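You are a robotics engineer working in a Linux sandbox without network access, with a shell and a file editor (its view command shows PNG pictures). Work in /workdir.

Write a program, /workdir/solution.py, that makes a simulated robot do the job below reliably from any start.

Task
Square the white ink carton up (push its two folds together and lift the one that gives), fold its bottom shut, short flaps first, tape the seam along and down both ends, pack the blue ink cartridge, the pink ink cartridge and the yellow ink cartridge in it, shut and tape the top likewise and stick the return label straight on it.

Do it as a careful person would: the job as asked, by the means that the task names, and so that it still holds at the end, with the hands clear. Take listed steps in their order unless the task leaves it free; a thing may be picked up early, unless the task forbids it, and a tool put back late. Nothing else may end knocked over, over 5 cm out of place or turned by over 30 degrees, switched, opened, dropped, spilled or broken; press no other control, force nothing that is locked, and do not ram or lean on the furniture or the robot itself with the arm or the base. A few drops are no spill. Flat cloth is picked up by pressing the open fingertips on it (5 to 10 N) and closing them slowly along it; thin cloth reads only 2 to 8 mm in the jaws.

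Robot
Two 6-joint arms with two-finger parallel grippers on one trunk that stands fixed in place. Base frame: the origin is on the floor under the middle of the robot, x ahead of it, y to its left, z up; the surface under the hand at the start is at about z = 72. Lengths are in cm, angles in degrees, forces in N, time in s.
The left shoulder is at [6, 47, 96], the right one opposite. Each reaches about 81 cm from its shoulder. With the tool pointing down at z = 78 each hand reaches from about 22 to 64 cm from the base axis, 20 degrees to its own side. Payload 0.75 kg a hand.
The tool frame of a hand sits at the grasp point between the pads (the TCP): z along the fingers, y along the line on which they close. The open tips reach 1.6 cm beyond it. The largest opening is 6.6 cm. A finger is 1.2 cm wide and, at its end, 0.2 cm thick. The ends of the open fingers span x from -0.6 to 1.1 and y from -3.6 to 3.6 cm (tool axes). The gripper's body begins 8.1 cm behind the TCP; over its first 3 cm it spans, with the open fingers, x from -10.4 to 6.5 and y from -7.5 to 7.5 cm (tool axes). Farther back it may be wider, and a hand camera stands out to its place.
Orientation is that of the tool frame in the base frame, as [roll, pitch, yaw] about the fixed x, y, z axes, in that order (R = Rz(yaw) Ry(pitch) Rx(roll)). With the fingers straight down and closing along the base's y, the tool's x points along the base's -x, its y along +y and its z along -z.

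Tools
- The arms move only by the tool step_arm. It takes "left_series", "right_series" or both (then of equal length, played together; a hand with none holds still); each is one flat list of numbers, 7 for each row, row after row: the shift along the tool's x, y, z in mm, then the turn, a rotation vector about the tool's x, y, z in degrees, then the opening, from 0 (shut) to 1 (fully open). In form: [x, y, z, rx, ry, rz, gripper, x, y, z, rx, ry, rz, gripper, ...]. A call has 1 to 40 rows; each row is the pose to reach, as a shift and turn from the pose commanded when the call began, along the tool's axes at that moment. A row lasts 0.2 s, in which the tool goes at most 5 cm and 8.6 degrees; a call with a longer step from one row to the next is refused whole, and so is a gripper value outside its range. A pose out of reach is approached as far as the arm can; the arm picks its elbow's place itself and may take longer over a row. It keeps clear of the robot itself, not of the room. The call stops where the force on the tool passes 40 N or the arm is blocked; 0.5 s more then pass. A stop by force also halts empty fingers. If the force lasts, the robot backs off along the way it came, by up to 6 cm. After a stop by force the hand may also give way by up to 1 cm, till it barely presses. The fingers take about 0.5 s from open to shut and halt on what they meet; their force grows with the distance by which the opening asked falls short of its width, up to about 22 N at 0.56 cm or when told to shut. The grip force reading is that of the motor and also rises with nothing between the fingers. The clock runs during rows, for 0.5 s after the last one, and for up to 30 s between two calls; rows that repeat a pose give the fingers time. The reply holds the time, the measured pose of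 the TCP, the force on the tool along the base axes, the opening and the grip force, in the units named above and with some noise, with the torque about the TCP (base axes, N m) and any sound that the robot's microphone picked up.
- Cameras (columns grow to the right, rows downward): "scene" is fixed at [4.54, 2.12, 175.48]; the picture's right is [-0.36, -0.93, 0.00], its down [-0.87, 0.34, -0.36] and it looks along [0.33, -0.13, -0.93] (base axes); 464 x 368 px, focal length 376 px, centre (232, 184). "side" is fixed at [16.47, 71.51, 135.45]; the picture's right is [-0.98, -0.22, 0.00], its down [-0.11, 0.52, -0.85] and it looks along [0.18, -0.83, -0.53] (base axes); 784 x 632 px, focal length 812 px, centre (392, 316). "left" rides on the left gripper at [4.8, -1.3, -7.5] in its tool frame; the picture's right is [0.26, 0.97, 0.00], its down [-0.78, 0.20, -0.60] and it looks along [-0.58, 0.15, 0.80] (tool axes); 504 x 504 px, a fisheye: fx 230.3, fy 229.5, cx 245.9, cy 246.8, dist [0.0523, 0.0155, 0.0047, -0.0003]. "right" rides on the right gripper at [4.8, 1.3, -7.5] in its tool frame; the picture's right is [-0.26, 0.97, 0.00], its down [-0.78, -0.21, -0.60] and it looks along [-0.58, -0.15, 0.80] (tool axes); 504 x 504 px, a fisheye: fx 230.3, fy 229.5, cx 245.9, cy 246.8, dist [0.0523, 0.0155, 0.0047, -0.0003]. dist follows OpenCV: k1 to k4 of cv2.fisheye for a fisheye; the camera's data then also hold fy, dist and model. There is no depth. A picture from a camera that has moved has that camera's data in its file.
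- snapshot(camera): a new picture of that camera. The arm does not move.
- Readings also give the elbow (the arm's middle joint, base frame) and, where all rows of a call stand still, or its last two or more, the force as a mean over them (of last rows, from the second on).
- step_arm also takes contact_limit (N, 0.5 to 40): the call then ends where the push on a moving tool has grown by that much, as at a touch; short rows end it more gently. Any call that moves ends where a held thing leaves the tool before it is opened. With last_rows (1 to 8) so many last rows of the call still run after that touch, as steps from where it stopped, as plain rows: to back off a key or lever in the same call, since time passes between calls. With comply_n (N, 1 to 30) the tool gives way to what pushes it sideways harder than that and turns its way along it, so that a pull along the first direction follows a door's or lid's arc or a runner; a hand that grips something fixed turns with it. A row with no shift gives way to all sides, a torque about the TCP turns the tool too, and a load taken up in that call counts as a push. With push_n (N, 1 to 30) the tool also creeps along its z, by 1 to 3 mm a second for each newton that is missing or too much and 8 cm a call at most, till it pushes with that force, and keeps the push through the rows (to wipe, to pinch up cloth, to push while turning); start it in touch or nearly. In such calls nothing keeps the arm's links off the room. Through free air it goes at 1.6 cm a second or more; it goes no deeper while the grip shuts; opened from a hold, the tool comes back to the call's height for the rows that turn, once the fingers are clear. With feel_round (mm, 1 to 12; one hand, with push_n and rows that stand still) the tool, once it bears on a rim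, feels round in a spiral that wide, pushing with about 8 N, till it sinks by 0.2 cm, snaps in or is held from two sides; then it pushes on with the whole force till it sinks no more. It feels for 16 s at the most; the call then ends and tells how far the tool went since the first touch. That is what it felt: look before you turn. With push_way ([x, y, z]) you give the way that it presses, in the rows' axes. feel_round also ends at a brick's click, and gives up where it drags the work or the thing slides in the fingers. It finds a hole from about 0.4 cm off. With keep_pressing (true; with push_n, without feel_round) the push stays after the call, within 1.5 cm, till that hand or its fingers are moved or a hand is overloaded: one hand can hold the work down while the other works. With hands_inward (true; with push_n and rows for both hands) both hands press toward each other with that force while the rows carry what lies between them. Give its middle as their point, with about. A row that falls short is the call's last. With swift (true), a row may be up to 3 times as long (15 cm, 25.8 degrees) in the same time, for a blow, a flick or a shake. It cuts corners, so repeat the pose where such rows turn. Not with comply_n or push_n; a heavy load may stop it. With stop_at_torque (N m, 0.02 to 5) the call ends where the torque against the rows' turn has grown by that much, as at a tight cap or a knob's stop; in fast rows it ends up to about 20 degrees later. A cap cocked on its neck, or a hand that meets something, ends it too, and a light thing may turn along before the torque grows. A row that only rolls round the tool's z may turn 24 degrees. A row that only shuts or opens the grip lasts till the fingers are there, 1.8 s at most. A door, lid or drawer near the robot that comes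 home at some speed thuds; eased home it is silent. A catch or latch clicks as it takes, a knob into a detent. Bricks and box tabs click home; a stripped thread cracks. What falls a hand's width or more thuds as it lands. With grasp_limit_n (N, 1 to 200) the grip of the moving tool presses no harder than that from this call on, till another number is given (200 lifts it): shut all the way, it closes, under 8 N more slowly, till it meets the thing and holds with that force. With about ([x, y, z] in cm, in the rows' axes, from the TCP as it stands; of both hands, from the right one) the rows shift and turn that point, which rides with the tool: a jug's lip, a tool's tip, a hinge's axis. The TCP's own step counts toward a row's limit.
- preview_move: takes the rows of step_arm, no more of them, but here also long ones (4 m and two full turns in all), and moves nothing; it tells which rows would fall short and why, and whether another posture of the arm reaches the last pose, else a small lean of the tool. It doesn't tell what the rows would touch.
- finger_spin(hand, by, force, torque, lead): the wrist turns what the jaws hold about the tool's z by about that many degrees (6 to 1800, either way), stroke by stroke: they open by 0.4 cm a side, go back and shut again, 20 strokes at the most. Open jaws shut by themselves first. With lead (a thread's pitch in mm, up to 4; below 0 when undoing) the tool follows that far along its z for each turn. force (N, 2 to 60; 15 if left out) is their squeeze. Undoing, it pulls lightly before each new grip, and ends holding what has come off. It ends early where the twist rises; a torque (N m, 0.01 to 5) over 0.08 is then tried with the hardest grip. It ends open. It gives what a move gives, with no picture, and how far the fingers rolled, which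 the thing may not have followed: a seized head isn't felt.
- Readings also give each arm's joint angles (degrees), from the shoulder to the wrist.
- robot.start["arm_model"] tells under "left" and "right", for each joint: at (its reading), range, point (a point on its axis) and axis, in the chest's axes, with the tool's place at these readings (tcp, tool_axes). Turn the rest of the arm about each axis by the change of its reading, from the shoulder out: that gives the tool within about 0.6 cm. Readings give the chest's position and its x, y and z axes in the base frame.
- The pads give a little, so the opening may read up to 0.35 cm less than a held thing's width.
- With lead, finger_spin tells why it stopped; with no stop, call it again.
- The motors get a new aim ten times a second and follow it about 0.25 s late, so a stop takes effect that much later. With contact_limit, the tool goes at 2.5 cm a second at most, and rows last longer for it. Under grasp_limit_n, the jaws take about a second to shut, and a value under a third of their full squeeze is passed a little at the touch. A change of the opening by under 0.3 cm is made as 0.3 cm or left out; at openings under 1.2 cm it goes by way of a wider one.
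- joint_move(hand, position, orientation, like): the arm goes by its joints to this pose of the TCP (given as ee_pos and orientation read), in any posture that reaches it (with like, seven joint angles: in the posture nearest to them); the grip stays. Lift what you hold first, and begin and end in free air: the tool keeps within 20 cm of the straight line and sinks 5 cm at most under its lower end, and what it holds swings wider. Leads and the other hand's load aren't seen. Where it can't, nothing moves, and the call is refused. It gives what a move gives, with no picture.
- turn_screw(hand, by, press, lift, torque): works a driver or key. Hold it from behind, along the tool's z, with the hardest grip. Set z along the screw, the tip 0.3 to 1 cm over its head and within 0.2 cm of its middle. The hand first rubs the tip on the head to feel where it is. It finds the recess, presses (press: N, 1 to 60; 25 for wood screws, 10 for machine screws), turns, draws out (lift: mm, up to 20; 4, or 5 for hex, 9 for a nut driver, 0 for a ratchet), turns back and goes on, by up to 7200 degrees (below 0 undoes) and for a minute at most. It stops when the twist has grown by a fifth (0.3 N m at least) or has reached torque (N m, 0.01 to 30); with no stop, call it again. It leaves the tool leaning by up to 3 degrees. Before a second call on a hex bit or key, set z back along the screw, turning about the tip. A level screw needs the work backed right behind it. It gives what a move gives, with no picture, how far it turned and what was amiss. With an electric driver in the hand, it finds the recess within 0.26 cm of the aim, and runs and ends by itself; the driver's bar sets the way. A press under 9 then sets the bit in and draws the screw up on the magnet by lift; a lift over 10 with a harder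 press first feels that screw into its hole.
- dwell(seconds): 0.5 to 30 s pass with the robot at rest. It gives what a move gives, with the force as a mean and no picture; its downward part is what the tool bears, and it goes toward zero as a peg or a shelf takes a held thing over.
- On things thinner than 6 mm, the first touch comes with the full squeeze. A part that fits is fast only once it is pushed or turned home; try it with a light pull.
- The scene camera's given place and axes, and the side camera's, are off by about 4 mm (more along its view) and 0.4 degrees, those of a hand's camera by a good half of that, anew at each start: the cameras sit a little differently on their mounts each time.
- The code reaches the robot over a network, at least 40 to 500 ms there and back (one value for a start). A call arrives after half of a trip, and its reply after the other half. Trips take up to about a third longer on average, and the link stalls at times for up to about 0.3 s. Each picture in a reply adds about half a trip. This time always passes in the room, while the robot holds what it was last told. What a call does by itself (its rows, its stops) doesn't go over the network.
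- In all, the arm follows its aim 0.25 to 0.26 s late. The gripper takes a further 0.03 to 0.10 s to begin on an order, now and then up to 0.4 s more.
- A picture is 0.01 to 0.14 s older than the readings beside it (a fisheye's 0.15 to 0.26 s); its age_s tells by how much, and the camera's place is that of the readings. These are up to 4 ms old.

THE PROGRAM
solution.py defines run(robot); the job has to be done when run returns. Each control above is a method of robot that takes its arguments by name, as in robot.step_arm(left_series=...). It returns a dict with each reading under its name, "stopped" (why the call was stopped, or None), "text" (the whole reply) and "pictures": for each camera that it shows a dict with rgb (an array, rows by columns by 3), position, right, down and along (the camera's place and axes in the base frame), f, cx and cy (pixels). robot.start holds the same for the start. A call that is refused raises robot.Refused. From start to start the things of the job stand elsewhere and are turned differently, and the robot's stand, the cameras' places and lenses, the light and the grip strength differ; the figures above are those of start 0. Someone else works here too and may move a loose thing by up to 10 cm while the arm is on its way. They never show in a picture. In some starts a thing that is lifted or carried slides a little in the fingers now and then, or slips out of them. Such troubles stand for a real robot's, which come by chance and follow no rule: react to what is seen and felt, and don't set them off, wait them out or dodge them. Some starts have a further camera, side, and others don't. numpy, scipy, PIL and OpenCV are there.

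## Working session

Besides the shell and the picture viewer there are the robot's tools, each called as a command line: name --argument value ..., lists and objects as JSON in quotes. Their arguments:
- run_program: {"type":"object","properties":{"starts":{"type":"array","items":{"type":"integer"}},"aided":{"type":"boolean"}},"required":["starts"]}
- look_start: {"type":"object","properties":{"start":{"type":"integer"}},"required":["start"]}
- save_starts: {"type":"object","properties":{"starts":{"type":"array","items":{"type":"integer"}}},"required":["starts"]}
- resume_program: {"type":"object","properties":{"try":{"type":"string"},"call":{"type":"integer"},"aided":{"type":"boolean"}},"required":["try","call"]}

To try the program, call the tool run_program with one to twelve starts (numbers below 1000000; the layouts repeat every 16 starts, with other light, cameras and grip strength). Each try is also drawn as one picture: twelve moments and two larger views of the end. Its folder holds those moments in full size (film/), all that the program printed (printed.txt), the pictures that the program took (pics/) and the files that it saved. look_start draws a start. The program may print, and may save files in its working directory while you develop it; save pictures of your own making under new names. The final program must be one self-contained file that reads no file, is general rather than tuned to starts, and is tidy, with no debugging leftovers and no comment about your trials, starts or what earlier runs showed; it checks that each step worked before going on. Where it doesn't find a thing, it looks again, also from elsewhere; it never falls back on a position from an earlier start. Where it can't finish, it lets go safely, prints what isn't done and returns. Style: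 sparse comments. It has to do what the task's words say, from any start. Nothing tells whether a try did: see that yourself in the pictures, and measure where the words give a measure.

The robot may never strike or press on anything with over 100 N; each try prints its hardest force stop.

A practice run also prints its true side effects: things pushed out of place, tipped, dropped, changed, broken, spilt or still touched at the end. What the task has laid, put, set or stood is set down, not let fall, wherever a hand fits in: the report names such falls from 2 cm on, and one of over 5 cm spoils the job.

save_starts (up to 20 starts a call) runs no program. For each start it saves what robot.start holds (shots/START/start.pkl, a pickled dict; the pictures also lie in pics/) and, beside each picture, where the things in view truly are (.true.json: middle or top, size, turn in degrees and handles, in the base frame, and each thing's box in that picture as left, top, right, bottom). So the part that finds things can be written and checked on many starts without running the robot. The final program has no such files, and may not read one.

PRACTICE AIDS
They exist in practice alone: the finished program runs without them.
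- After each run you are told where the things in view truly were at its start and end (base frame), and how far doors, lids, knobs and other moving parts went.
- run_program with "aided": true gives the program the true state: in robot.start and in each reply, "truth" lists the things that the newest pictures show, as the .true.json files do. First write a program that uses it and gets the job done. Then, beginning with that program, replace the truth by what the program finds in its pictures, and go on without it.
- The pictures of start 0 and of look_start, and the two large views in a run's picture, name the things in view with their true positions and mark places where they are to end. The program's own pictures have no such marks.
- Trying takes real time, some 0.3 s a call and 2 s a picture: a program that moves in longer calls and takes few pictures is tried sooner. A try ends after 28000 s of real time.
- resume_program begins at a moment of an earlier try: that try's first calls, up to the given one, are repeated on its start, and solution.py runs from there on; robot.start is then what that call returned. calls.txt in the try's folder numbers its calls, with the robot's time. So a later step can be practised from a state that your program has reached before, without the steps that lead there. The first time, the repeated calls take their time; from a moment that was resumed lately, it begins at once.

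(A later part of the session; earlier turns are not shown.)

```bash
cd /workdir; ls dev; wc -l dev/*.py solution.py; ls runs | tail -8
```

```text
a1.py
a2.py
a3.py
a4.py
a5.py
a6.py
a7.py
a8.py
a9.py
base0.py
calib.py
crop.py
dbg.py
e1.py
e10.py
e11.py
e12.py
e13.py
e14.py
e15.py
e16.py
e17.py
e18.py
e19.py
e2.py
e20.py
e21.py
e22.py
e23.py
e24.py
e25.py
e26.py
e27.py
e28.py
e29.py
e3.py
e30.py
e31.py
e32.py
e33.py
e34.py
e35.py
e36.py
e37.py
e38.py
e39.py
e3b.py
e4.py
e40.py
e41.py
e42.py
e43.py
e44.py
e45.py
e46.py
e47.py
e48.py
e49.py
e5.py
e50.py
e51.py
e6.py
e7.py
e8.py
e9.py
env.py
explain.py
find.py
find0.py
go.sh
ik.py
job.py
job_073.py
job_077.py
job_mid.py
job_old.py
last.sh
lib.py
o.sh
ov.py
rig.py
rig0.py
rig1.py
rig_073.py
see.py
sheet.py
show.sh
things.py
truth.py
view.py
    15 dev/a1.py
    15 dev/a2.py
    19 dev/a3.py
    18 dev/a4.py
    23 dev/a5.py
    22 dev/a6.py
    63 dev/a7.py
    34 dev/a8.py
    26 dev/a9.py
    23 dev/base0.py
   121 dev/calib.py
     8 dev/crop.py
   111 dev/dbg.py
    18 dev/e1.py
    23 dev/e10.py
     5 dev/e11.py
    20 dev/e12.py
    24 dev/e13.py
    22 dev/e14.py
    23 dev/e15.py
    30 dev/e16.py
     8 dev/e17.py
    25 dev/e18.py
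    63 dev/e19.py
    21 dev/e2.py
    27 dev/e20.py
    21 dev/e21.py
    24 dev/e22.py
    25 dev/e23.py
    23 dev/e24.py
    42 dev/e25.py
    46 dev/e26.py
    34 dev/e27.py
    41 dev/e28.py
    23 dev/e29.py
    21 dev/e3.py
    22 dev/e30.py
    39 dev/e31.py
    67 dev/e32.py
    66 dev/e33.py
    35 dev/e34.py
    32 dev/e35.py
    48 dev/e36.py
    16 dev/e37.py
    15 dev/e38.py
    14 dev/e39.py
    12 dev/e3b.py
    13 dev/e4.py
     9 dev/e40.py
    14 dev/e41.py
    17 dev/e42.py
    44 dev/e43.py
    51 dev/e44.py
     2 dev/e45.py
     3 dev/e46.py
    17 dev/e47.py
     5 dev/e48.py
     8 dev/e49.py
    18 dev/e5.py
     5 dev/e50.py
     4 dev/e51.py
    16 dev/e6.py
    17 dev/e7.py
    32 dev/e8.py
    16 dev/e9.py
    87 dev/env.py
    16 dev/explain.py
   123 dev/find.py
    88 dev/find0.py
     7 dev/ik.py
   741 dev/job.py
   644 dev/job_073.py
   700 dev/job_077.py
   611 dev/job_mid.py
   372 dev/job_old.py
   169 dev/lib.py
    21 dev/ov.py
   357 dev/rig.py
   159 dev/rig0.py
   292 dev/rig1.py
   336 dev/rig_073.py
    94 dev/see.py
    15 dev/sheet.py
   255 dev/things.py
    30 dev/truth.py
    19 dev/view.py
  2021 solution.py
  8921 total
076_start9
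077_start0
077_start2
077_start5
077_start9
078_start0
078_start2
078_start9
```

```bash
cd /workdir; cat dev/job.py
```

```text
def on_flap(hinge, angle, radius, off=0.35, along=0.):
    return apply(hinge, rot(Y, -angle) @ [off, along, radius])


def both(function):
    return {hand: function(hand) for hand in HANDS}


def series(stages):
    return both(lambda hand: [stage[hand] for stage in stages])


def clear_way(rig, flat):
    """Frames through which the flat carton can slide to where the hands can open it."""
    rim, finger = apply(inverse(flat.frame), box_points(flat.box(), 2)), box_points(span([-5, -32, 3], [-0.5, -26, 5]), 2)
    lack = lambda frame, points, room: max(0, room - min(clearance(apply(frame, points), box) for box in rig.boxes('carton')))
    frames = lambda x, y, yaw, first: [flat.frame, shifted(flat.frame, first * Y), placed(x, y, TABLE, yaw)]

    def dislike(x, y, yaw, first):
        A, B, C = frames(x, y, yaw, first)
        crowded = 3 * max(lack(blend(B, C, s), rim, 1.5) for s in np.linspace(0.15, 1, 6)) + lack(C, rim, 2.5) + lack(C, finger, 1)
        return crowded + (3 * abs(x - CLEAR[0]) + abs(y - CLEAR[1]) / 2 + abs(yaw - CLEAR[2]) / 3 + abs(first) / 2) / 4

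    return frames(*min(itertools.product((48, 48.5, 49, 49.5), range(0, 11), range(-9, 7, 3), (0, 2, -2)), key=lambda place: dislike(*place)))


def draw(rig, flat, way):
    """Slides the flat carton with a hand pressing on either end."""

    def path(hand, y, height):
        def pressing(*orientation):
            tool = lambda frame, z: frame @ tip_pose([-1, y, height + z], toward(*orientation))
            return {hand: [tool(way[0], 9), *[tool(frame, 0) for frame in way], tool(way[-1], 9)]}

        return pressing(*choose(rig, itertools.product(range(0, 360, 20), (5, 14), (0, 180)), pressing, rig.room('carton'), 0.5)[0])[hand]

    paths = {'left': path('left', 8, 0.8), 'right': path('right', -22.5, 1.1)}
    to = lambda *numbers: both(lambda hand: [paths[hand][k] for k in numbers])
    approach(rig, flat, 0.5, **paths)
    rig.go(**to(1), speed=1.2, hold=0)
    rig.go(**to(1), push=both(lambda hand: -5 * Z), hold=1)
    rig.go(**to(2, 3), speed=0.8, turn=2, hold=2)
    trace(rig, 'drawn')
    rig.go(**to(3), push=both(lambda hand: 0 * Z), hold=0)
    rig.go(**to(4), hold=0)
    rig.things['carton'] = Flat(*way[-1][:2, 3], heading(way[-1][:3, 0]))


def squeeze(rig, flat):
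    """Pins the lower layer by its flap's jutting edge, pushes the right fold toward the left one and lifts it with a finger's pad."""
    level, shove = (0.72, 0.5, 0.95)[rig.count['squeezes'] % 3], 0.7

    def lifter(lean, roll):
        places = [(2, 1.3, 12, 20), (2, 1.3, 2, 20), (2, 1.3, 0, 20), (2, -0.1, 0, 20), (10, -0.2, 0, 22), (24, -0.3, 0, 25), (45, -0.3, -0.4, 28),
                  (70, 0, -0.9, 28), (95, 0, -1.2, 28), (40, 3, 8, 25)]
        return {'right': [flat.frame @ tip_pose(flat.rise(skew) + [shove - 3.5, -11.1 - out, up - 0.65], rot(Y, -lean) @ toward(90, tilt, roll),
                                                TIP - 3.3 * sin(roll) * Y) for skew, out, up, tilt in places]}

    def pin(*orientation):
        places = [(-1, 10), (-1, 2.5), (-1, level), (shove, level), (shove + 0.4, 0.45), (-1, 10)]
        return {'left': [flat.frame @ tip_pose([x - LENGTH, -0.5, z], toward(*orientation)) for x, z in places]}

    option, cost = choose(rig, itertools.product((0, 10, 20), (90, -90)), lifter, rig.room('carton'), 1, dislike=lambda lean, roll: lean / 50)
    right = lifter(*option)['right']
    boxes = [*rig.room('carton'), span([shove - LENGTH, -12, 0], [LENGTH, 13, 16], flat.frame), *hand_boxes(right[3]), *hand_boxes(right[8])]
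    option, more = choose(rig, itertools.product(range(-20, 11, 5), (44, 45, 46, 47), (90, -90)), pin, boxes, spared=3, margin=1,
                          dislike=lambda azimuth, tilt, roll: abs(azimuth) / 50)
    left = pin(*option)['left']
    if max(cost, more) > 1.6 and max(np.divide(gap(flat.frame, (way := clear_way(rig, flat))[-1]), [1, 4])) > 1:
        return draw(rig, flat, way)
    rig.swing(left=left, right=right, grip={'left': 0, 'right': 1})
    confirm(rig, flat)
    rig.count['squeezes'] += 1
    rig.go(left=left[1], right=right[1], speed=1.5)
    rig.learn(*HANDS)
    rig.go(left=left[2:4], speed=0.5, hold=0)
    rig.go(left=left[4], speed=0.1, push={'left': -10 * Z}, hold=1)
    trace(rig, 'pinned', 'side scene left')
    rig.go(right=right[2:4], speed=0.5, hold=0)
    rig.go(right=right[3], push={'right': 3 * flat.frame[:3, 1]}, hold=1)
    trace(rig, 'touch')
    rig.go(right=right[4:6], speed=0.5, hold=0)
    trace(rig, 'a24', 'side scene')
    rig.go(right=right[6:9], push={'right': flat.frame[:3, 1]}, speed=0.8, hold=8)
    trace(rig, 'a95', 'side scene')
    rig.go(right=[right[7], right[6], right[9]], push={'right': 0 * Z}, speed=1.2, hold=0)
    rig.go(left=left[5], push={'left': 0 * Z}, speed=1.5, hold=0)
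    rig.things['carton'] = flat.at([*flat.numbers[:3], 38])


def stand(rig, flat):
    """Tips the half open carton over its far end by its upper flap, lifts it and stands it on that end."""
    depth, edge = 3, flat.frame @ pose(LENGTH * X)
    pinch = flat.rise() * [0, 0.5, 1] + [depth - 2 * LENGTH, 0, -0.15]
    tipped = lambda pitch: apply(edge, rot(Y, pitch) @ pinch)

    def stages(slant, dip, roll, turn):
        tool = lambda p, pitch, frame=edge: tip_pose(p, frame[:3, :3] @ rot(Y, pitch) @ toward(slant, 90, roll))
        end = placed(SPOT[0], -6, TABLE + 2 * LENGTH - depth, turn)
        outside, down = tipped(0) - (depth + 0.5) * edge[:3, 0], apply(end, [5.3, 0, 0.3])
        return {'right': [tool(outside + 9 * Z, dip), tool(outside + 0.5 * Z, dip), tool(tipped(0), dip), tool(tipped(0.6 * dip), dip), tool(tipped(dip + 2), dip),
                          tool(tipped(dip) * [1, 1, 0] - 2 * X + (down[2] + 1) * Z, dip + 12),
                          tool((tipped(dip) + down) / 2 * [1, 1, 0] - X + (down[2] + 5) * Z, 62, blend(edge, end, 0.5)),
                          tool(down + 4 * Z, 90, end), tool(down, 90, end), tool(down + 6 * Z, 90, end)]}

    option, _ = choose(rig, itertools.product(range(0, 36, 5), (18, 22, 26, 30), (90, -90), range(-20, 21, 10)), stages, rig.room('carton'), 0.9,
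                       dislike=lambda slant, dip, roll, turn: (slant / 40)**4 + dip / 50 + abs(turn) / 50)
    path = stages(*option)['right']
    approach(rig, flat, 0.9, right=path)
    rig.go(right=path[1:3], speed=1, hold=1)
    trace(rig, 'astride', 'side scene')
    rig.go(right=path[3], speed=0.6, grip={'right': 0.3}, ease=True, hold=0)
    rig.go(right=path[4], speed=0.6, grip={'right': 0}, ease=True)
    trace(rig, 'pinched', 'side scene')
    rig.go(right=path[5:8], speed=1.5, turn=4)
    rig.learn('right')
    trace(rig, 'hang', 'side scene')
    rig.go(right=path[8], speed=0.5, hold=1)
    trace(rig, 'down')
    rig.jaws(right=0.4)
    rig.go(right=path[9], hold=0)
    rig.things['carton'] = Carton('down', SPOT[0], -6, 90 + option[3], 45)


def bite(diagonal, skew):
    """Half a corner's angle, and how far from it the fingertips bear: a sharp one would jam if taken deep."""
    half = (skew if diagonal > 0 else 180 - skew) / 2
    return half, np.interp(half, [27, 45], [1.4, 3.3])


def corner_opening(diagonal, skew):
    half, reach = bite(diagonal, skew)
    return reach * sin(half) / 3.3


def corner_grips(frame, diagonal, skew, depth, tilt, slant=0, roll=0, back=0.):
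    """Both hands with their open jaws astride opposite upright edges, so far below the frame."""
    half, reach = bite(diagonal, skew)
    edge = placed(*HALF[0] * X + diagonal * HALF[1] * rot(Z, skew) @ X - depth * Z, diagonal * half)
    point = [CARD / 2 / sin(half) - reach * cos(half) * cos(slant), reach * sin(half)**2 / cos(half) * sin(slant), 0]
    grip = edge @ tip_pose(point + (back + 0.55 * cos(tilt)) * rot(Z, slant) @ X, toward(180 + slant, tilt, roll))
    return both(lambda hand: frame @ FACING[hand] @ grip)


def diagonal_heading(diagonal, skew=90):
    return heading(HALF[0] * X + diagonal * HALF[1] * rot(Z, skew) @ X)


def overbend(rig, carton):
    """Pushes two upright edges toward each other, past square, so that the walls spring back to square."""
    diagonal = 1 if carton.skew < 100 else -1
    angle = 55 if diagonal < 0 else 138 + 4 * (carton.skew > 70)
    skews = [*np.linspace(carton.skew, angle, 5), (angle + 90) / 2, 90 - 4 * diagonal]
    line = placed(*carton.frame[:3, 3], carton.yaw + diagonal_heading(diagonal, carton.skew))
    end = placed(*SPOT + [-1, 1], line[2, 3], np.clip(heading(line[:3, 0]) % 360, 68, 116))

    def stages(tilt, slant):
        def grips(skew, part, back=0):
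            frame = blend(line, end, min(1, part / 4)) @ pose(R=rot(Z, -diagonal_heading(diagonal, skew)))
            return corner_grips(frame, diagonal, skew, 4.5, tilt, slant, back=back)

        return series([grips(carton.skew, 0, 6), *map(grips, skews, range(7)), grips(skews[-1], 7, 5)])

    option, cost = choose(rig, itertools.product((45, 55, 65, 75), range(-30, 31, 10)), stages, rig.room('carton'), 0.8,
                          dislike=lambda tilt, slant: abs(slant) / 20 + (tilt < 50))
    if cost > 6:
        return carry(rig, carton, [*SPOT, 95 - diagonal_heading(diagonal, carton.skew)])
    path = stages(*option)
    opening = lambda skew, more=0.: both(lambda hand: min(1, corner_opening(diagonal, skew) + more))
    approach(rig, carton, opening(carton.skew, 0.4)['left'], **path)
    rig.go(**both(lambda hand: path[hand][1]), speed=1, hold=1)
    rig.learn(*HANDS)
    rig.jaws(**opening(carton.skew, 0.03), wait=1)
    trace(rig, 'astride')
    for k, skew in enumerate(skews[1:], 2):
        went = rig.go(**both(lambda hand: path[hand][k]), grip=opening(skew), ease=True, speed=0.6, turn=3, hold=18 * (k == 5))
        trace(rig, 'skew%d' % skew, '')
        if not went:
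            break
    rig.jaws(left=1, right=1, wait=1)
    rig.go(**both(lambda hand: path[hand][-1]), hold=0)
    rig.things['carton'] = carton.at([*end[:2, 3], heading(end[:3, 0]) - diagonal_heading(diagonal), 90])


def squared(carton):
    return 78 < carton.skew < 103


def square_up(rig):
    carton = find(rig, rig.things['carton'], Flat(*SPOT, 0, 35))
    if isinstance(carton, Carton):
        return squared(carton) or overbend(rig, carton)
    return stand(rig, carton) if carton.skew > 24 else squeeze(rig, carton)


def flip(rig, carton):
    """Turns the carton over about a diagonal, clamped between both hands."""
    depth, line = 4.75, carton.yaw + diagonal_heading(-1, carton.skew)
    start = carton.frame @ pose(-depth * Z)

    def frames(x, y, sense, way):
        turned = lambda part, z: pose([x, y, z], rot(rot(Z, way) @ X, 180 * sense * part) @ rot(Z, way - line) @ start[:3, :3])
        return [turned(0, start[2, 3]), *[turned(part, np.interp(part, [0, 0.6, 1], [90.5, 91.5, 80])) for part in np.linspace(0, 1, 9)], turned(1, 77.3)]

    def stages(tilt, *place):
        tilts = [tilt, *(90 + (tilt - 90) * np.cos(np.linspace(0, math.pi, 9))), 180 - tilt]
        grips = lambda frame, tilt, back=0: corner_grips(frame, -1, carton.skew, 0, tilt, roll=180, back=back)
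        way = frames(*place)
        return series([grips(start, tilt, 6), grips(start, tilt), *map(grips, way, tilts), grips(way[-1], tilts[-1], 4)])

    option, _ = choose(rig, itertools.product((55, 62, 70), (40, 43), (-7, -4, -1), (1, -1), (80, 90, 100)), stages, rig.room('carton'), 0.7,
                       dislike=lambda tilt, x, y, sense, way: (70 - tilt) / 30 + abs(y + 4) / 20 + (100 - way) / 100)
    path = stages(*option)
    part = lambda first, last: both(lambda hand: path[hand][first:last])
    clamp = lambda way, force: {'left': -force * rot(Z, way) @ X, 'right': force * rot(Z, way) @ X}
    approach(rig, carton, 0.7, **path)
    rig.go(**part(1, 2), speed=1, hold=0)
    rig.go(**part(1, 2), push=clamp(line, 10), hold=1)
    rig.go(**part(2, 3), push=clamp(option[-1], 11), speed=1.2, turn=3, hold=1)
    trace(rig, 'clamped')
    rig.go(**part(3, 4), speed=1, hold=1)
    trace(rig, 'up', 'side scene')
    rig.go(**part(4, 12), speed=1.5, turn=5, hold=1)
    trace(rig, 'over', 'side scene')
    rig.go(**part(12, 13), speed=0.6, hold=1)
    trace(rig, 'down')
    rig.go(**part(12, 13), push=clamp(0, 0), hold=1)
    rig.go(**part(13, 14), speed=1.5, hold=0)
    end = frames(*option[1:])[-1]
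    rig.things['carton'] = Carton('up', *end[:2, 3], heading(end[:3, 0]), 180 - carton.skew)


def turn_over(rig):
    carton = find(rig, rig.things['carton'], Carton('down', *SPOT, 120, 90, 90, 90, 90, 90))
    return carton.way == 'up' or flip(rig, carton)


def astray(carton, place=WORKING, slack=1.):
    return np.linalg.norm(carton.middle - place[:2]) > 2 * slack or abs(carton.yaw - place[2]) > 6 * slack


def carry(rig, carton, place):
    """Lifts the open carton by a long flap and sets it down at a place; sliding would skew it."""

    def plan(hand):
        def stages(side, along, lean, roll, turn):
            pinch = inverse(carton.frame) @ carton.hinge(HANDS[side], 'long') @ tip_pose([0, along, FLAP - 3], toward(90, lean, roll))
            tool = lambda s, z: placed(*carton.middle + s * (place[:2] - carton.middle), carton.frame[2, 3] + z, carton.yaw + s * turn) @ pinch
            return {hand: [tool(0, 6), tool(0, 0), *[tool(s, 2) for s in np.linspace(0, 1, 6)], tool(1, 0), tool(1, 5)]}

        turns = wrap(place[2] - carton.yaw, 180) * np.array([1, 0.5])
        option, cost = choose(rig, itertools.product((0, 1), (0, -3, 3), range(-24, 25, 8), (0, 180), [*turns, turns[0] - 180 * np.sign(turns[0])]), stages,
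                              rig.room('carton'), 0.7, dislike=lambda side, along, lean, roll, turn: abs(along) / 10 + abs(lean) / 80 + 2 * (turn == turns[1] != 0))
        return cost, hand, stages(*option)[hand], option[-1]

    _, hand, path, turn = min(map(plan, HANDS))
    approach(rig, carton, 0.7, **{hand: path})
    rig.go(**{hand: path[1]}, speed=1.2, hold=1)
    rig.jaws(**{hand: 0})
    rig.go(**{hand: path[2:-2]}, speed=1.2, turn=4, hold=1)
    trace(rig, 'carried', '')
    rig.go(**{hand: path[-2]}, speed=0.5, hold=1)
    rig.jaws(**{hand: 0.4})
    rig.go(**{hand: path[-1]}, hold=0)
    rig.things['carton'] = carton.at([*place[:2], carton.yaw + turn])


def steer(rig, carton, place=WORKING):
    """Turns and slides the carton toward a place by its edges."""
    turn = place[2] - carton.yaw

    def stages(diagonal, part, tilt, slant):
        end = carton.at([*place[:2], carton.yaw + part * turn]).frame
        grips = lambda frame, back=0: corner_grips(frame, diagonal, carton.skew, 2.5, tilt, slant, back=back)
        return series([grips(carton.frame, 4), *[grips(blend(carton.frame, end, s)) for s in np.linspace(0, 1, 4)], grips(end, 4)])

    tilts = (60, 70) if min(carton.bent.values()) < -20 else (40, 50, 60)
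    option, _ = choose(rig, itertools.product((1, -1), np.linspace(0, 1, 21), tilts, (0, -20, 20)), stages, rig.room('carton'), 0.7,
                       dislike=lambda diagonal, part, tilt, slant: abs(turn) * (1 - part) / 5 + abs(slant) / 80)
< truncated lines 282-413 >
... flap, so it is held down till a long one traps it."""
    if carton.way == 'up':
        fold(rig, carton, 'short', HANDS, 104)
        rig.go(**crease(rig, carton, 'left'), hold=0)
        rig.save('creased')
    else:
        pinch(rig, carton, 'long', ['right'])
    fold(rig, carton, 'long', ['left'], 92)
    rig.go(left=rig.left.goal, push={'left': -8 * Z}, hold=1)
    trace(rig, 'pressed')
    if carton.way == 'down':
        rig.jaws(right=0.5, wait=2)
    rig.go(right=shifted(rig.right.goal, (99 - rig.right.tip[2]).clip(0, 10) * Z), hold=0)
    fold(rig, carton, 'long', ['right'], 95)
    rig.wait(6)
    withdraw(rig, carton, 'long', HANDS)
    carton.bend(short=88, long=52)
    trace(rig, 'shut', 'side scene')


def close(rig):
    carton = find(rig, rig.things['carton'])
    if min(carton.bent.values()) > 35:
        return True
    creased = min(carton.bent[hand, 'short'] for hand in HANDS) > 80
    if carton.way == 'down' and max(carton.bent.values()) < 20 and not squared(carton):
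        return overbend(rig, carton)
    if astray(carton, FOLDING, 1.3):
        return (carry if carton.way == 'down' else steer)(rig, carton, FOLDING)
    rig.things['carton'] = carton = carton.at([*carton.numbers[:3], 90])
    return shut(rig, carton) if creased or carton.way == 'up' else shut_short(rig, carton)


def check_hold(rig, width):
    if abs(rig.right.opening - width) > 0.8:
        raise Again(f'the {rig.held} is not in the hand')


def pack(rig, carton, cartridge, slot):
    """Stands a cartridge across the carton, clear of the right short flap's swing."""
    arm = rig.right
    place = carton.frame @ pose([slot, 0, (0.35 if abs(slot) < 2.2 else 0.8) + CARTRIDGE[2] - RIM['up']])

    def stages(side, tilt, lean, shift, turned):
        grip = tip_pose([0, shift, 0.6], toward(side, tilt))
        pick, put = cartridge.frame @ pose(R=rot(Y, lean)) @ grip, place @ pose(R=rot(Z, turned)) @ grip
        return {'right': [shifted(pick, 9 * Z), pick, shifted(put, 17 * Z), put]}

    option, _ = choose(rig, itertools.product((90, -90), range(-15, 21, 5), (0, -8, 8), (0, -1, 1), (0, 180)), stages,
                       rig.room('carton', cartridge.name, *packed(rig)) + carton.cover(), 0.65, spared=0, margin=1,
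                       dislike=lambda side, tilt, lean, shift, turned: abs(tilt) / 100 + abs(lean) / 20 + abs(shift) / 5)
    over, pick, above, put = path = stages(*option)['right']
    approach(rig, cartridge, 0.8, 'right', right=path)
    rig.go(right=pick, speed=1.2)
    rig.jaws(right=0, options={'grasp_limit_n': 14})
    rig.held, arm.cargo = cartridge.name, apply(inverse(pick), box_points(cartridge.box(), 3))
    trace(rig, 'gripped')
    rig.go(right=over, speed=1.5)
    check_hold(rig, 2.9)
    rig.swing(right=[above, put])
    rig.go(right=shifted(put, 7 * Z), speed=2)
    rig.learn('right')
    check_hold(rig, 2.9)
    rig.go(right=put, speed=1)
    trace(rig, 'put', 'scene side')
    rig.things[rig.held] = cartridge.at([*place[:2, 3], carton.yaw])
    rig.held, arm.cargo = None, NOTHING
    rig.jaws(right=0.56)
    rig.go(right=above, speed=2, options={'grasp_limit_n': 200})


def packed(rig):
    inside = lambda thing: (np.abs(apply(inverse(rig.things['carton'].frame), thing.frame[:3, 3])[:2]) < HALF).all()
    return [name for name in CARTRIDGES if inside(rig.things[name])]


def fill(rig):
    carton = find(rig, rig.things['carton'])
    left_out = [rig.things[name] for name in CARTRIDGES if name not in packed(rig)]
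    upright = [kind for kind in ('long', 'short') if max(carton.bent[hand, kind] for hand in HANDS) > -20]
    if not left_out:
        return all([rig.things.pop(name) for name in CARTRIDGES])
    if astray(carton, FOLDING, 1 if len(upright) == 2 else 2.5):
        return steer(rig, carton, FOLDING)
    if upright:
        return splay(rig, carton, upright[0])
    cartridge = min(left_out, key=lambda thing: thing.numbers[0])
    return pack(rig, carton, cartridge if cartridge.view is carton.view else find(rig, cartridge), 6 - 4 * len(left_out))


GUN_GRIP = pose([-19, 3.3, -0.9], np.diag([1., -1, -1]))
GUN_BODY = span([-16.3, -1.2, -2.9], [1.2, 11.3, 2.9])


def gun_path(rig, gun):
    """From lying to hanging: the head stays down while the handle, rising, tips in the jaws."""

    def stages(yaw, tilt):
        grip = gun.frame @ GUN_GRIP @ pose(R=rot(Y, -tilt) @ rot(Z, yaw))
        rise = lambda angle: shifted(grip, 19 * (sin(angle) * Z + (1 - cos(angle)) * gun.frame[:3, 0]))
        return {'right': [grip @ pose(-10 * Z), *map(rise, np.linspace(0, 42 - tilt, 3)), shifted(rise(42 - tilt), 9 * Z)]}

    option, _ = choose(rig, itertools.product(range(-10, 11, 2), (0, 10, 20, 30)), stages, rig.room('gun'), 0.7,
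                       dislike=lambda yaw, tilt: abs(yaw) / 10 - tilt / 100)
    return stages(*option)['right']


def take_gun(rig, gun):
    arm, path = rig.right, gun_path(rig, gun)
    approach(rig, gun, 0.8, 'right', right=path)
    rig.go(right=path[1], speed=1.2)
    rig.jaws(right=0)
    rig.held, rig.home = 'gun', rig.home or gun
    arm.load, arm.load_at = 5, np.array([5, -1.5, 4])
    rig.go(right=path[2:], speed=1.2)
    check_hold(rig, 2.1)
    hold = see_held_gun(rig)
    print('hold', rig.fitted, arm.opening)
    arm.load_at, arm.cargo = apply(hold, [-12, 5, 0]), apply(hold, box_points(GUN_BODY, 3))


def return_gun(rig):
    arm, path = rig.right, gun_path(rig, rig.home)[::-1]
    rig.swing(right=path)
    rig.go(right=path[1:-1], speed=1)
    rig.held, rig.things['gun'] = None, rig.home
    arm.load, arm.cargo, arm.point = 0, NOTHING, TIP
    rig.jaws(right=0.8)
    rig.go(right=path[-1], speed=2, hold=1)


class Seam:
    """Leads the gun's roller: x along the seam from the right end, z above the shut flaps."""

    def __init__(self, rig, carton):
        self.rig, self.frame = rig, shifted(carton.frame, 0.52 * Z)
        self.lead, self.fix, self.cant = np.zeros(3), np.zeros(3), 0.5
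        self.hold = see_held_gun(rig)
        rig.right.point = self.hold[:3, 3]

    def pose(self, x, z, lean):
        gun = pose(self.lead + [x, 0, z], rot(Y, lean) @ rot(X, self.cant) @ np.column_stack([-Z, -X, Y]))
        return self.frame @ gun @ inverse(self.hold)

    def sight(self):
        check_hold(self.rig, 2.1)
        hold = see_held_gun(self.rig)
        self.fix = see_roller(self.rig, hold)
        self.hold = hold @ pose(self.fix)

    def roll(self, *way, push=(0, 0), within=0.8):
        """Goes some way and makes up for what the roller then lacks; tells whether tape was heard to run."""
        x, z, lean = way[-1]
        free = np.array([abs(push[0]) <= abs(push[1]), 1, abs(push[1]) <= abs(push[0])])
        for _ in range(3):
            self.rig.go(right=[self.pose(*place) for place in way], push={'right': self.frame[:3, :3] @ [push[0], 0, push[1]]}, speed=0.6, hold=2)
            check_hold(self.rig, 2.1)
            gun = inverse(self.frame) @ self.rig.right.at @ see_held_gun(self.rig) @ pose(self.fix)
            lack = ([x, 0, z] - gun[:3, 3]) * free
            self.cant -= max(0, math.degrees(math.asin(gun[1, 0])) - 2.5)
            self.lead = np.clip(self.lead + 0.8 * lack, -2.5, 2.5)
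            seam_report(self, (x, z, lean), push, gun)
            if np.linalg.norm(lack) < within and abs(lack[1]) < 0.55:
                break
            way = way[-1:]
        return self.rig.heard('rip') > 0

    def press(self, x, z, lean):
        """Presses on an end wall till the tape takes; gives that force."""
        self.rig.heard('rip')
        for force in range(6, 14, 2):
            if self.roll((x, z, lean), push=(-np.sign(x) * force, 0), within=1):
                break
        return force


def tape(rig, carton, gun):
    """The left hand holds the flaps down, first astride the seam and then beside it, while the right one runs the gun."""
    top, end = shifted(carton.frame, 0.52 * Z), HALF[0] + CARD / 2 + ROLLER
    middle = lambda z: top @ tip_pose([5, 0, z], toward(180, 40))
    side = lambda z: top @ tip_pose([4, -5.6, z], toward(123, 40, -90))
    approach(rig, carton, 1, left=[middle(9), middle(0), side(0)])
    rig.go(left=middle(0.2), speed=1, hold=1)
    rig.go(left=middle(0.2), push={'left': -14 * Z}, hold=1)
    trace(rig, 'held', 'side scene')
    take_gun(rig, gun)
    rig.save('gun')
    seam = Seam(rig, carton)
    carton.bend(short=90, long=90)
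    rig.swing(right=[seam.pose(*place) for place in ((-9, 7, -15), (-end, -4, -15), (0, ROLLER, 15), (end, 0, 54), (end, -5, 56))], speed=2.5)
    rig.go(right=seam.pose(-7, 3, -15), speed=1, hold=2)
    rig.learn('right')
    seam.sight()
    seam.roll((-end - 1.5, 3, -15), (-end - 1.2, -4, -15), within=0.5)
    force = seam.press(-end, -4, -15)
    seam.roll((-end, -0.8, -15), push=(force + 1, 2))
    seam.roll((-end - 0.4, -0.2, -15), (-end - 0.2, 2, -12))
    seam.roll((-10.6, 2, -8))
    force, silent = 8, 0
    for x in np.linspace(-10.6, 10.4, 9):
        silent = 0 if seam.roll((x, ROLLER, np.interp(x, [-10, 10], [-8, 28])), push=(2, -force), within=0.7 if x > 10 else 2) else silent + 1
        force = min(12, force + 2 * (silent > 1))
        if -4 < x < -2:
            rig.go(left=middle(4), push={'left': 0 * Z}, hold=0)
            rig.go(left=[side(3), side(0.2)], grip={'left': 0}, ease=True, speed=1.5, hold=1)
            rig.go(left=side(0.2), push={'left': -14 * Z}, hold=1)
    seam.roll((10.8, 1.9, 32), (end + 0.6, 1, 56), within=1)
    seam.roll((end + 0.9, -1.9, 56), within=0.6)
    force = seam.press(end, -1.9, 56)
    seam.roll((end, -5.1, 56), push=(-force - 1, -2))
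    trace(rig, 'leg', 'side scene')
    for lean in (42, 34, 26):
        seam.roll((end, -5.1, lean), push=(-6, 0), within=2)
        if rig.heard('snap'):
            break
    rig.go(right=[seam.pose(end + 3, -5, 40), seam.pose(end + 3.5, 6, 40)], push={'right': 0 * Z}, speed=1.5, hold=1)
    rig.go(left=side(9), push={'left': 0 * Z}, hold=1)
    trace(rig, 'taped', 'side scene')
    return_gun(rig)


def bare(carton, xs, ys):
    """How much of some places on the shut carton shows no tape."""
    places = apply(carton.frame, np.dstack(np.meshgrid(xs, ys, 0.52)))
    return carton.view.camera.sample(places, carton.view.pale).mean()


def seal(rig):
    carton = find(rig, rig.things['carton'])
    print('  bare', bare(carton, np.linspace(-10, 10, 21), [-0.8, 0.8]))
    if carton.marks and bare(carton, np.linspace(-10, 10, 21), [-0.8, 0.8]) < 0.4:
        return True
    gun = rig.things['gun']
    return steer(rig, carton) if astray(carton) else tape(rig, carton, gun if gun.view is carton.view else find(rig, gun))


HANGING = 10.3


def stick(rig, carton, label):
    """Peels the label off by its free end, lands the other end first and lays it down from there."""
    place = carton.frame @ placed(0, -2.8, 0.52, 180)

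    def picking(roll, dip):
        pinch = label.frame @ tip_pose([1.1 - LABEL[0], 0, 0], toward(0, 90 - dip, roll))
        raised = shifted(pinch, label.frame[:3, :3] @ [-3, 0, 9])
        return {'left': [shifted(pinch, -5 * label.frame[:3, 0]), pinch, pinch @ pose(-2 * Z), raised, shifted(raised, 7 * Z),
                         laying(roll, 38, 7), laying(roll, 7)]}

    def laying(roll, angle, above=0.):
        return place @ tip_pose([LABEL[0] - HANGING * cos(angle), 0, HANGING * sin(angle) + above], toward(0, 65, roll))

    (roll, dip), _ = choose(rig, itertools.product((90, -90), (15, 20, 25, 30)), picking, rig.room('label', 'carton'), 0.4,
                            dislike=lambda roll, dip: abs(dip - 22) / 50)
    path = picking(roll, dip)['left']
    approach(rig, label, 0.45, left=path)
    rig.go(left=path[1], speed=1, hold=1)
    rig.jaws(left=0)
    trace(rig, 'pinched', 'side scene')
    rig.go(left=path[2:5], speed=1, hold=0)
    rig.go(left=path[5], speed=2, hold=0)
    rig.go(left=laying(roll, 38, 2), speed=1)
    rig.learn('left')
    trace(rig, 'over', 'side scene')
    rig.go(left=[laying(roll, 38, -0.6), *[laying(roll, angle) for angle in (28, 20, 12)]], speed=0.5, hold=1)
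    trace(rig, 'laid', 'side scene')

    def pressing(tilt, turn):
        return {'right': [place @ tip_pose([x, 0, z], toward(180, tilt, turn)) for x, z in ((5, 6), (5, 0), (-5, 0))]}

    option, _ = choose(rig, itertools.product((10, 20, 30, 40), (0, 180)), pressing, rig.room('carton'), 0.6)
    over = lambda x, z: place @ tip_pose([x, 0, z], toward(180, *option))

    def dab(x):
        rig.go(right=[over(x, 1.2), over(x, 0)], push={'right': 0 * Z}, speed=0.8, hold=0)
        rig.go(right=over(x, 0), push={'right': -6 * Z}, hold=1)

    rig.swing(right=pressing(*option)['right'], grip={'right': 0.65})
    rig.learn('right')
    for x in (5, 3.5, 2, 0.5):
        dab(x)
        if x > 1:
            rig.go(right=over(x, 1.2), push={'right': 0 * Z}, hold=0)
    rig.go(left=laying(roll, 7), speed=0.6, hold=0)
    rig.jaws(left=0.25)
    rig.go(left=shifted(laying(roll, 7), place[:3, :3] @ [-3, 0, 0.8]), speed=0.5, hold=0)
    rig.go(left=shifted(laying(roll, 7), place[:3, :3] @ [-10, 0, 7]), speed=1.5, hold=0)
    trace(rig, 'let go', 'side scene')
    for x in (0.5, -1, -2.4, -3.8, -5.1):
        if x < 0:
            dab(x)
        rig.go(right=over(x, 1.2), push={'right': 0 * Z}, hold=0)
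    rig.go(right=over(-5, 9), hold=0)
    trace(rig, 'labelled', 'side scene')


def label_it(rig):
    carton, label = find(rig, rig.things['carton']), rig.things['label']
    print('  bare', bare(carton, np.linspace(-4, 4, 9), [-1, 0]))
    if bare(carton, np.linspace(-4, 4, 9), [-1, 0]) > 0.7 and label.view is not carton.view:
        return True
    return steer(rig, carton) if astray(carton, slack=2) else stick(rig, carton, label if label.view is carton.view else find(rig, label))


def recover(rig):
    """Eases off, lets go of what is left between the fingers and rises."""
    for arm in rig.arms.values():
        arm.load, arm.cargo, arm.point = 0, NOTHING, TIP
    rig.go(**both(lambda hand: rig.arms[hand].aim), push=both(lambda hand: 0 * Z), grip={'right': 0.8} if rig.held else None, options={'grasp_limit_n': 200})
    rig.held = None
    rig.go(**both(lambda hand: shifted(rig.arms[hand].goal, np.clip(100 - rig.arms[hand].tip[2], 0, 6) * Z)), hold=0)


def persist(rig, step, rounds):
    """Each round of a step begins with a look, and either finds the step done or takes it further."""
    for _ in range(rounds):
        try:
            if step(rig):
                return
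        except Again as why:
            print(f'Again: {why}.')
            recover(rig)
        rig.save('round')
    raise Failed('it does not work out')


STEPS = [('find the things', survey, 1), ('square the carton up', square_up, 14), ('fold its bottom shut', close, 9), ('tape its bottom', seal, 7),
         ('turn it over', turn_over, 5), ('pack the cartridges', fill, 16), ('fold its top shut', close, 7), ('tape its top', seal, 7),
         ('stick the label on', label_it, 6)]
```

```bash
cd /workdir; sed -n 278,418p dev/job.py
```

```text
    tilts = (60, 70) if min(carton.bent.values()) < -20 else (40, 50, 60)
    option, _ = choose(rig, itertools.product((1, -1), np.linspace(0, 1, 21), tilts, (0, -20, 20)), stages, rig.room('carton'), 0.7,
                       dislike=lambda diagonal, part, tilt, slant: abs(turn) * (1 - part) / 5 + abs(slant) / 80)
    path = stages(*option)
    approach(rig, carton, corner_opening(option[0], carton.skew), **path)
    rig.go(**both(lambda hand: path[hand][1]), speed=1, hold=1)
    rig.go(**both(lambda hand: path[hand][2:-1]), speed=1.2, turn=3, hold=1)
    trace(rig, 'steered', '')
    rig.go(**both(lambda hand: path[hand][-1]), grip=both(lambda hand: 1), hold=1)
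    rig.things['carton'] = carton.at([*place[:2], carton.yaw + option[1] * turn])


def fingertip(rig, hand, points, boxes, allowed, spared=2.4):
    """Poses that lead shut fingertips along some points."""
    shifts = np.array([pose(point) for point in points])

    def along(*orientation):
        return {hand: shifts @ tip_pose([0, 0, 0], toward(*orientation))}

    option, _ = choose(rig, [o for o in ORIENTATIONS if allowed(toward(*o)[:, 2])], along, boxes, spared=spared,
                       dislike=lambda azimuth, tilt, roll: tilt / 200)
    return list(along(*option)[hand])


def splay(rig, carton, kind):
    """Bends a pair of flaps outward to make room for the hand."""
    angle = {'long': 75, 'short': 90}[kind]

    def path(hand):
        points = [on_flap(carton.hinge(hand, kind), a, 6, -0.4) for a in np.linspace(35, -angle, 5)]
        boxes = [*rig.room('carton'), carton.beyond(hand, kind), carton.box(flaps=False), *carton.flaps(OTHER[kind])]
        return fingertip(rig, hand, [points[0] + 5 * Z, *points, points[-1] + 4 * Z, points[-1] + 10 * Z], boxes, lambda z: z[2] < -0.85)

    paths = both(path)
    approach(rig, carton, 0, **paths)
    rig.go(**both(lambda hand: paths[hand][1:-2]), speed=1.2)
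    rig.wait(6)
    rig.go(**both(lambda hand: paths[hand][-2:]), speed=1.5)
    carton.bend(**{kind: -0.5 * angle})
    trace(rig, 'splayed')


def pinch(rig, carton, kind, hands):
    """Holds the empty carton by upright flaps, lest it slide; held at both ends it is square."""

    def path(hand):
        def stages(along, lean, roll):
            return {hand: [carton.hinge(hand, kind) @ tip_pose([0, along, FLAP + z], toward(90, lean, roll)) for z in (2.5, -3)]}

        option, _ = choose(rig, itertools.product((0, -2, 2), range(-32, 33, 8), (0, 180)), stages,
                           [*rig.room('carton'), *carton.flaps(OTHER[kind]), carton.beyond(hand, kind)], 0.8,
                           dislike=lambda along, lean, roll: abs(along) / 10 + abs(lean) / 80)
        return stages(*option)[hand]

    paths = {hand: path(hand) for hand in hands}
    approach(rig, carton, 0.8, **paths)
    rig.go(**{hand: paths[hand][1] for hand in hands}, speed=1.2, hold=1)
    rig.jaws(**{hand: 0 for hand in hands})
    trace(rig, 'pinched')


def let_go(rig, hand):
    rig.jaws(**{hand: 0.5}, wait=2)
    rig.go(**{hand: shifted(rig.arms[hand].goal, 5 * Z)}, hold=0)


def fold(rig, carton, kind, hands, angle):
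    """Pushes flaps over with the fingertips, which stay on them."""

    def path(hand):
        hinge, start = carton.hinge(hand, kind), min(0, carton.bent[hand, kind])
        along = (3.2 if hand == 'left' else -3.2) * (len(hands) - 1)
        arc = zip(np.linspace(start - 10, angle, 6), np.linspace(6, 5, 6))
        points = [on_flap(hinge, a, r, along=along) for a, r in ((start - 30, 11), (start - 25, 8), *arc)]
        boxes = [*rig.room('carton'), *([carton.box(flaps=False)] if kind == 'long' else carton.walls() + carton.flaps('long'))]
        boxes += [carton.beyond(hand, kind)] if len(hands) > 1 else hand_boxes(rig.arms[OTHER[hand]].goal)
        return fingertip(rig, hand, points, boxes, lambda z: z @ hinge[:3, 0] < (0.47 if start < -20 else 0.2) * z[2])

    paths = {hand: path(hand) for hand in hands}
    rig.swing(**paths, grip={hand: 0 for hand in hands})
    rig.learn(*hands)
    if len(hands) > 1:
        confirm(rig, carton)
    rig.go(**{hand: paths[hand][1:5] for hand in hands}, speed=1.2, hold=0)
    trace(rig, 'half', '')
    rig.go(**{hand: paths[hand][5:] for hand in hands}, speed=1.2)
    trace(rig, 'folded', 'side scene')
    carton.bent.update({(hand, kind): 50 for hand in hands})


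def withdraw(rig, carton, kind, hands):
    """Lets folded flaps come up gently."""
    path = lambda hand: [tip_pose(on_flap(carton.hinge(hand, kind), a, r), rig.arms[hand].goal[:3, :3]) for a, r in ((60, 6), (35, 7.5), (20, 11))]
    rig.go(**{hand: path(hand) for hand in hands}, push={hand: 0 * Z for hand in hands}, speed=1.5, hold=0)


def crease(rig, carton, hand):
    """Pinches a folded short flap against its wall, so that it stays down; gives the hand's way out."""
    hinge = carton.hinge(hand, 'short')

    def stages(azimuth, tilt, along):
        places = ((2.2, 9, 10), (2.2, -2.7, 0), (0.5, -2.7, 0), (1.1, -1, 0), (1.1, 9.5, 10))
        return {hand: [hinge @ tip_pose([-inside, along, z], toward(azimuth, tilt + more)) for inside, z, more in places]}

    options = itertools.product([side + turn for side in (90, -90) for turn in (-20, -10, 0, 10, 20)], (0, 8, 16), (-2, -1, 0, 1, 2))
    option, _ = choose(rig, options, stages, [*rig.room('carton'), *carton.flaps('long'), *hand_boxes(rig.arms[OTHER[hand]].goal)], 1,
                       dislike=lambda azimuth, tilt, along: abs(abs(azimuth) - 90) / 100 + abs(along) / 20)
    above, astride, shut, loose, clear = stages(*option)[hand]
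    withdraw(rig, carton, 'short', [hand])
    rig.swing(**{hand: [above, astride, shut]}, grip={hand: 1})
    rig.learn(hand)
    rig.go(**{hand: astride}, speed=1.2, push={hand: -4 * Z}, hold=1)
    rig.go(**{hand: shut}, speed=0.3, grip={hand: 0.26}, ease=True)
    trace(rig, 'creased', 'side scene')
    rig.wait(5)
    rig.go(**{hand: loose}, speed=0.8, grip={hand: 0.45}, push={hand: 0 * Z}, hold=1)
    carton.bent[hand, 'short'] = 95
    return {hand: clear}


def shut_short(rig, carton):
    """Folds and creases the bottom's short flaps in turn, while the other hand backs the carton."""
    if carton.bent['left', 'short'] < 20:
        pinch(rig, carton, 'short', HANDS)
        let_go(rig, 'left')
    fold(rig, carton, 'short', ['left'], 102)
    away = crease(rig, carton, 'left')
    let_go(rig, 'right')
    fold(rig, carton, 'short', ['right'], 102)
    rig.go(**away, **crease(rig, carton, 'right'), hold=0)
    trace(rig, 'sprung')


def shut(rig, carton):
    """Folds the long flaps. The cartridges bar creasing the top's right short flap, so it is held down till a long one traps it."""
    if carton.way == 'up':
        fold(rig, carton, 'short', HANDS, 104)
        rig.go(**crease(rig, carton, 'left'), hold=0)
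        rig.save('creased')
    else:
```

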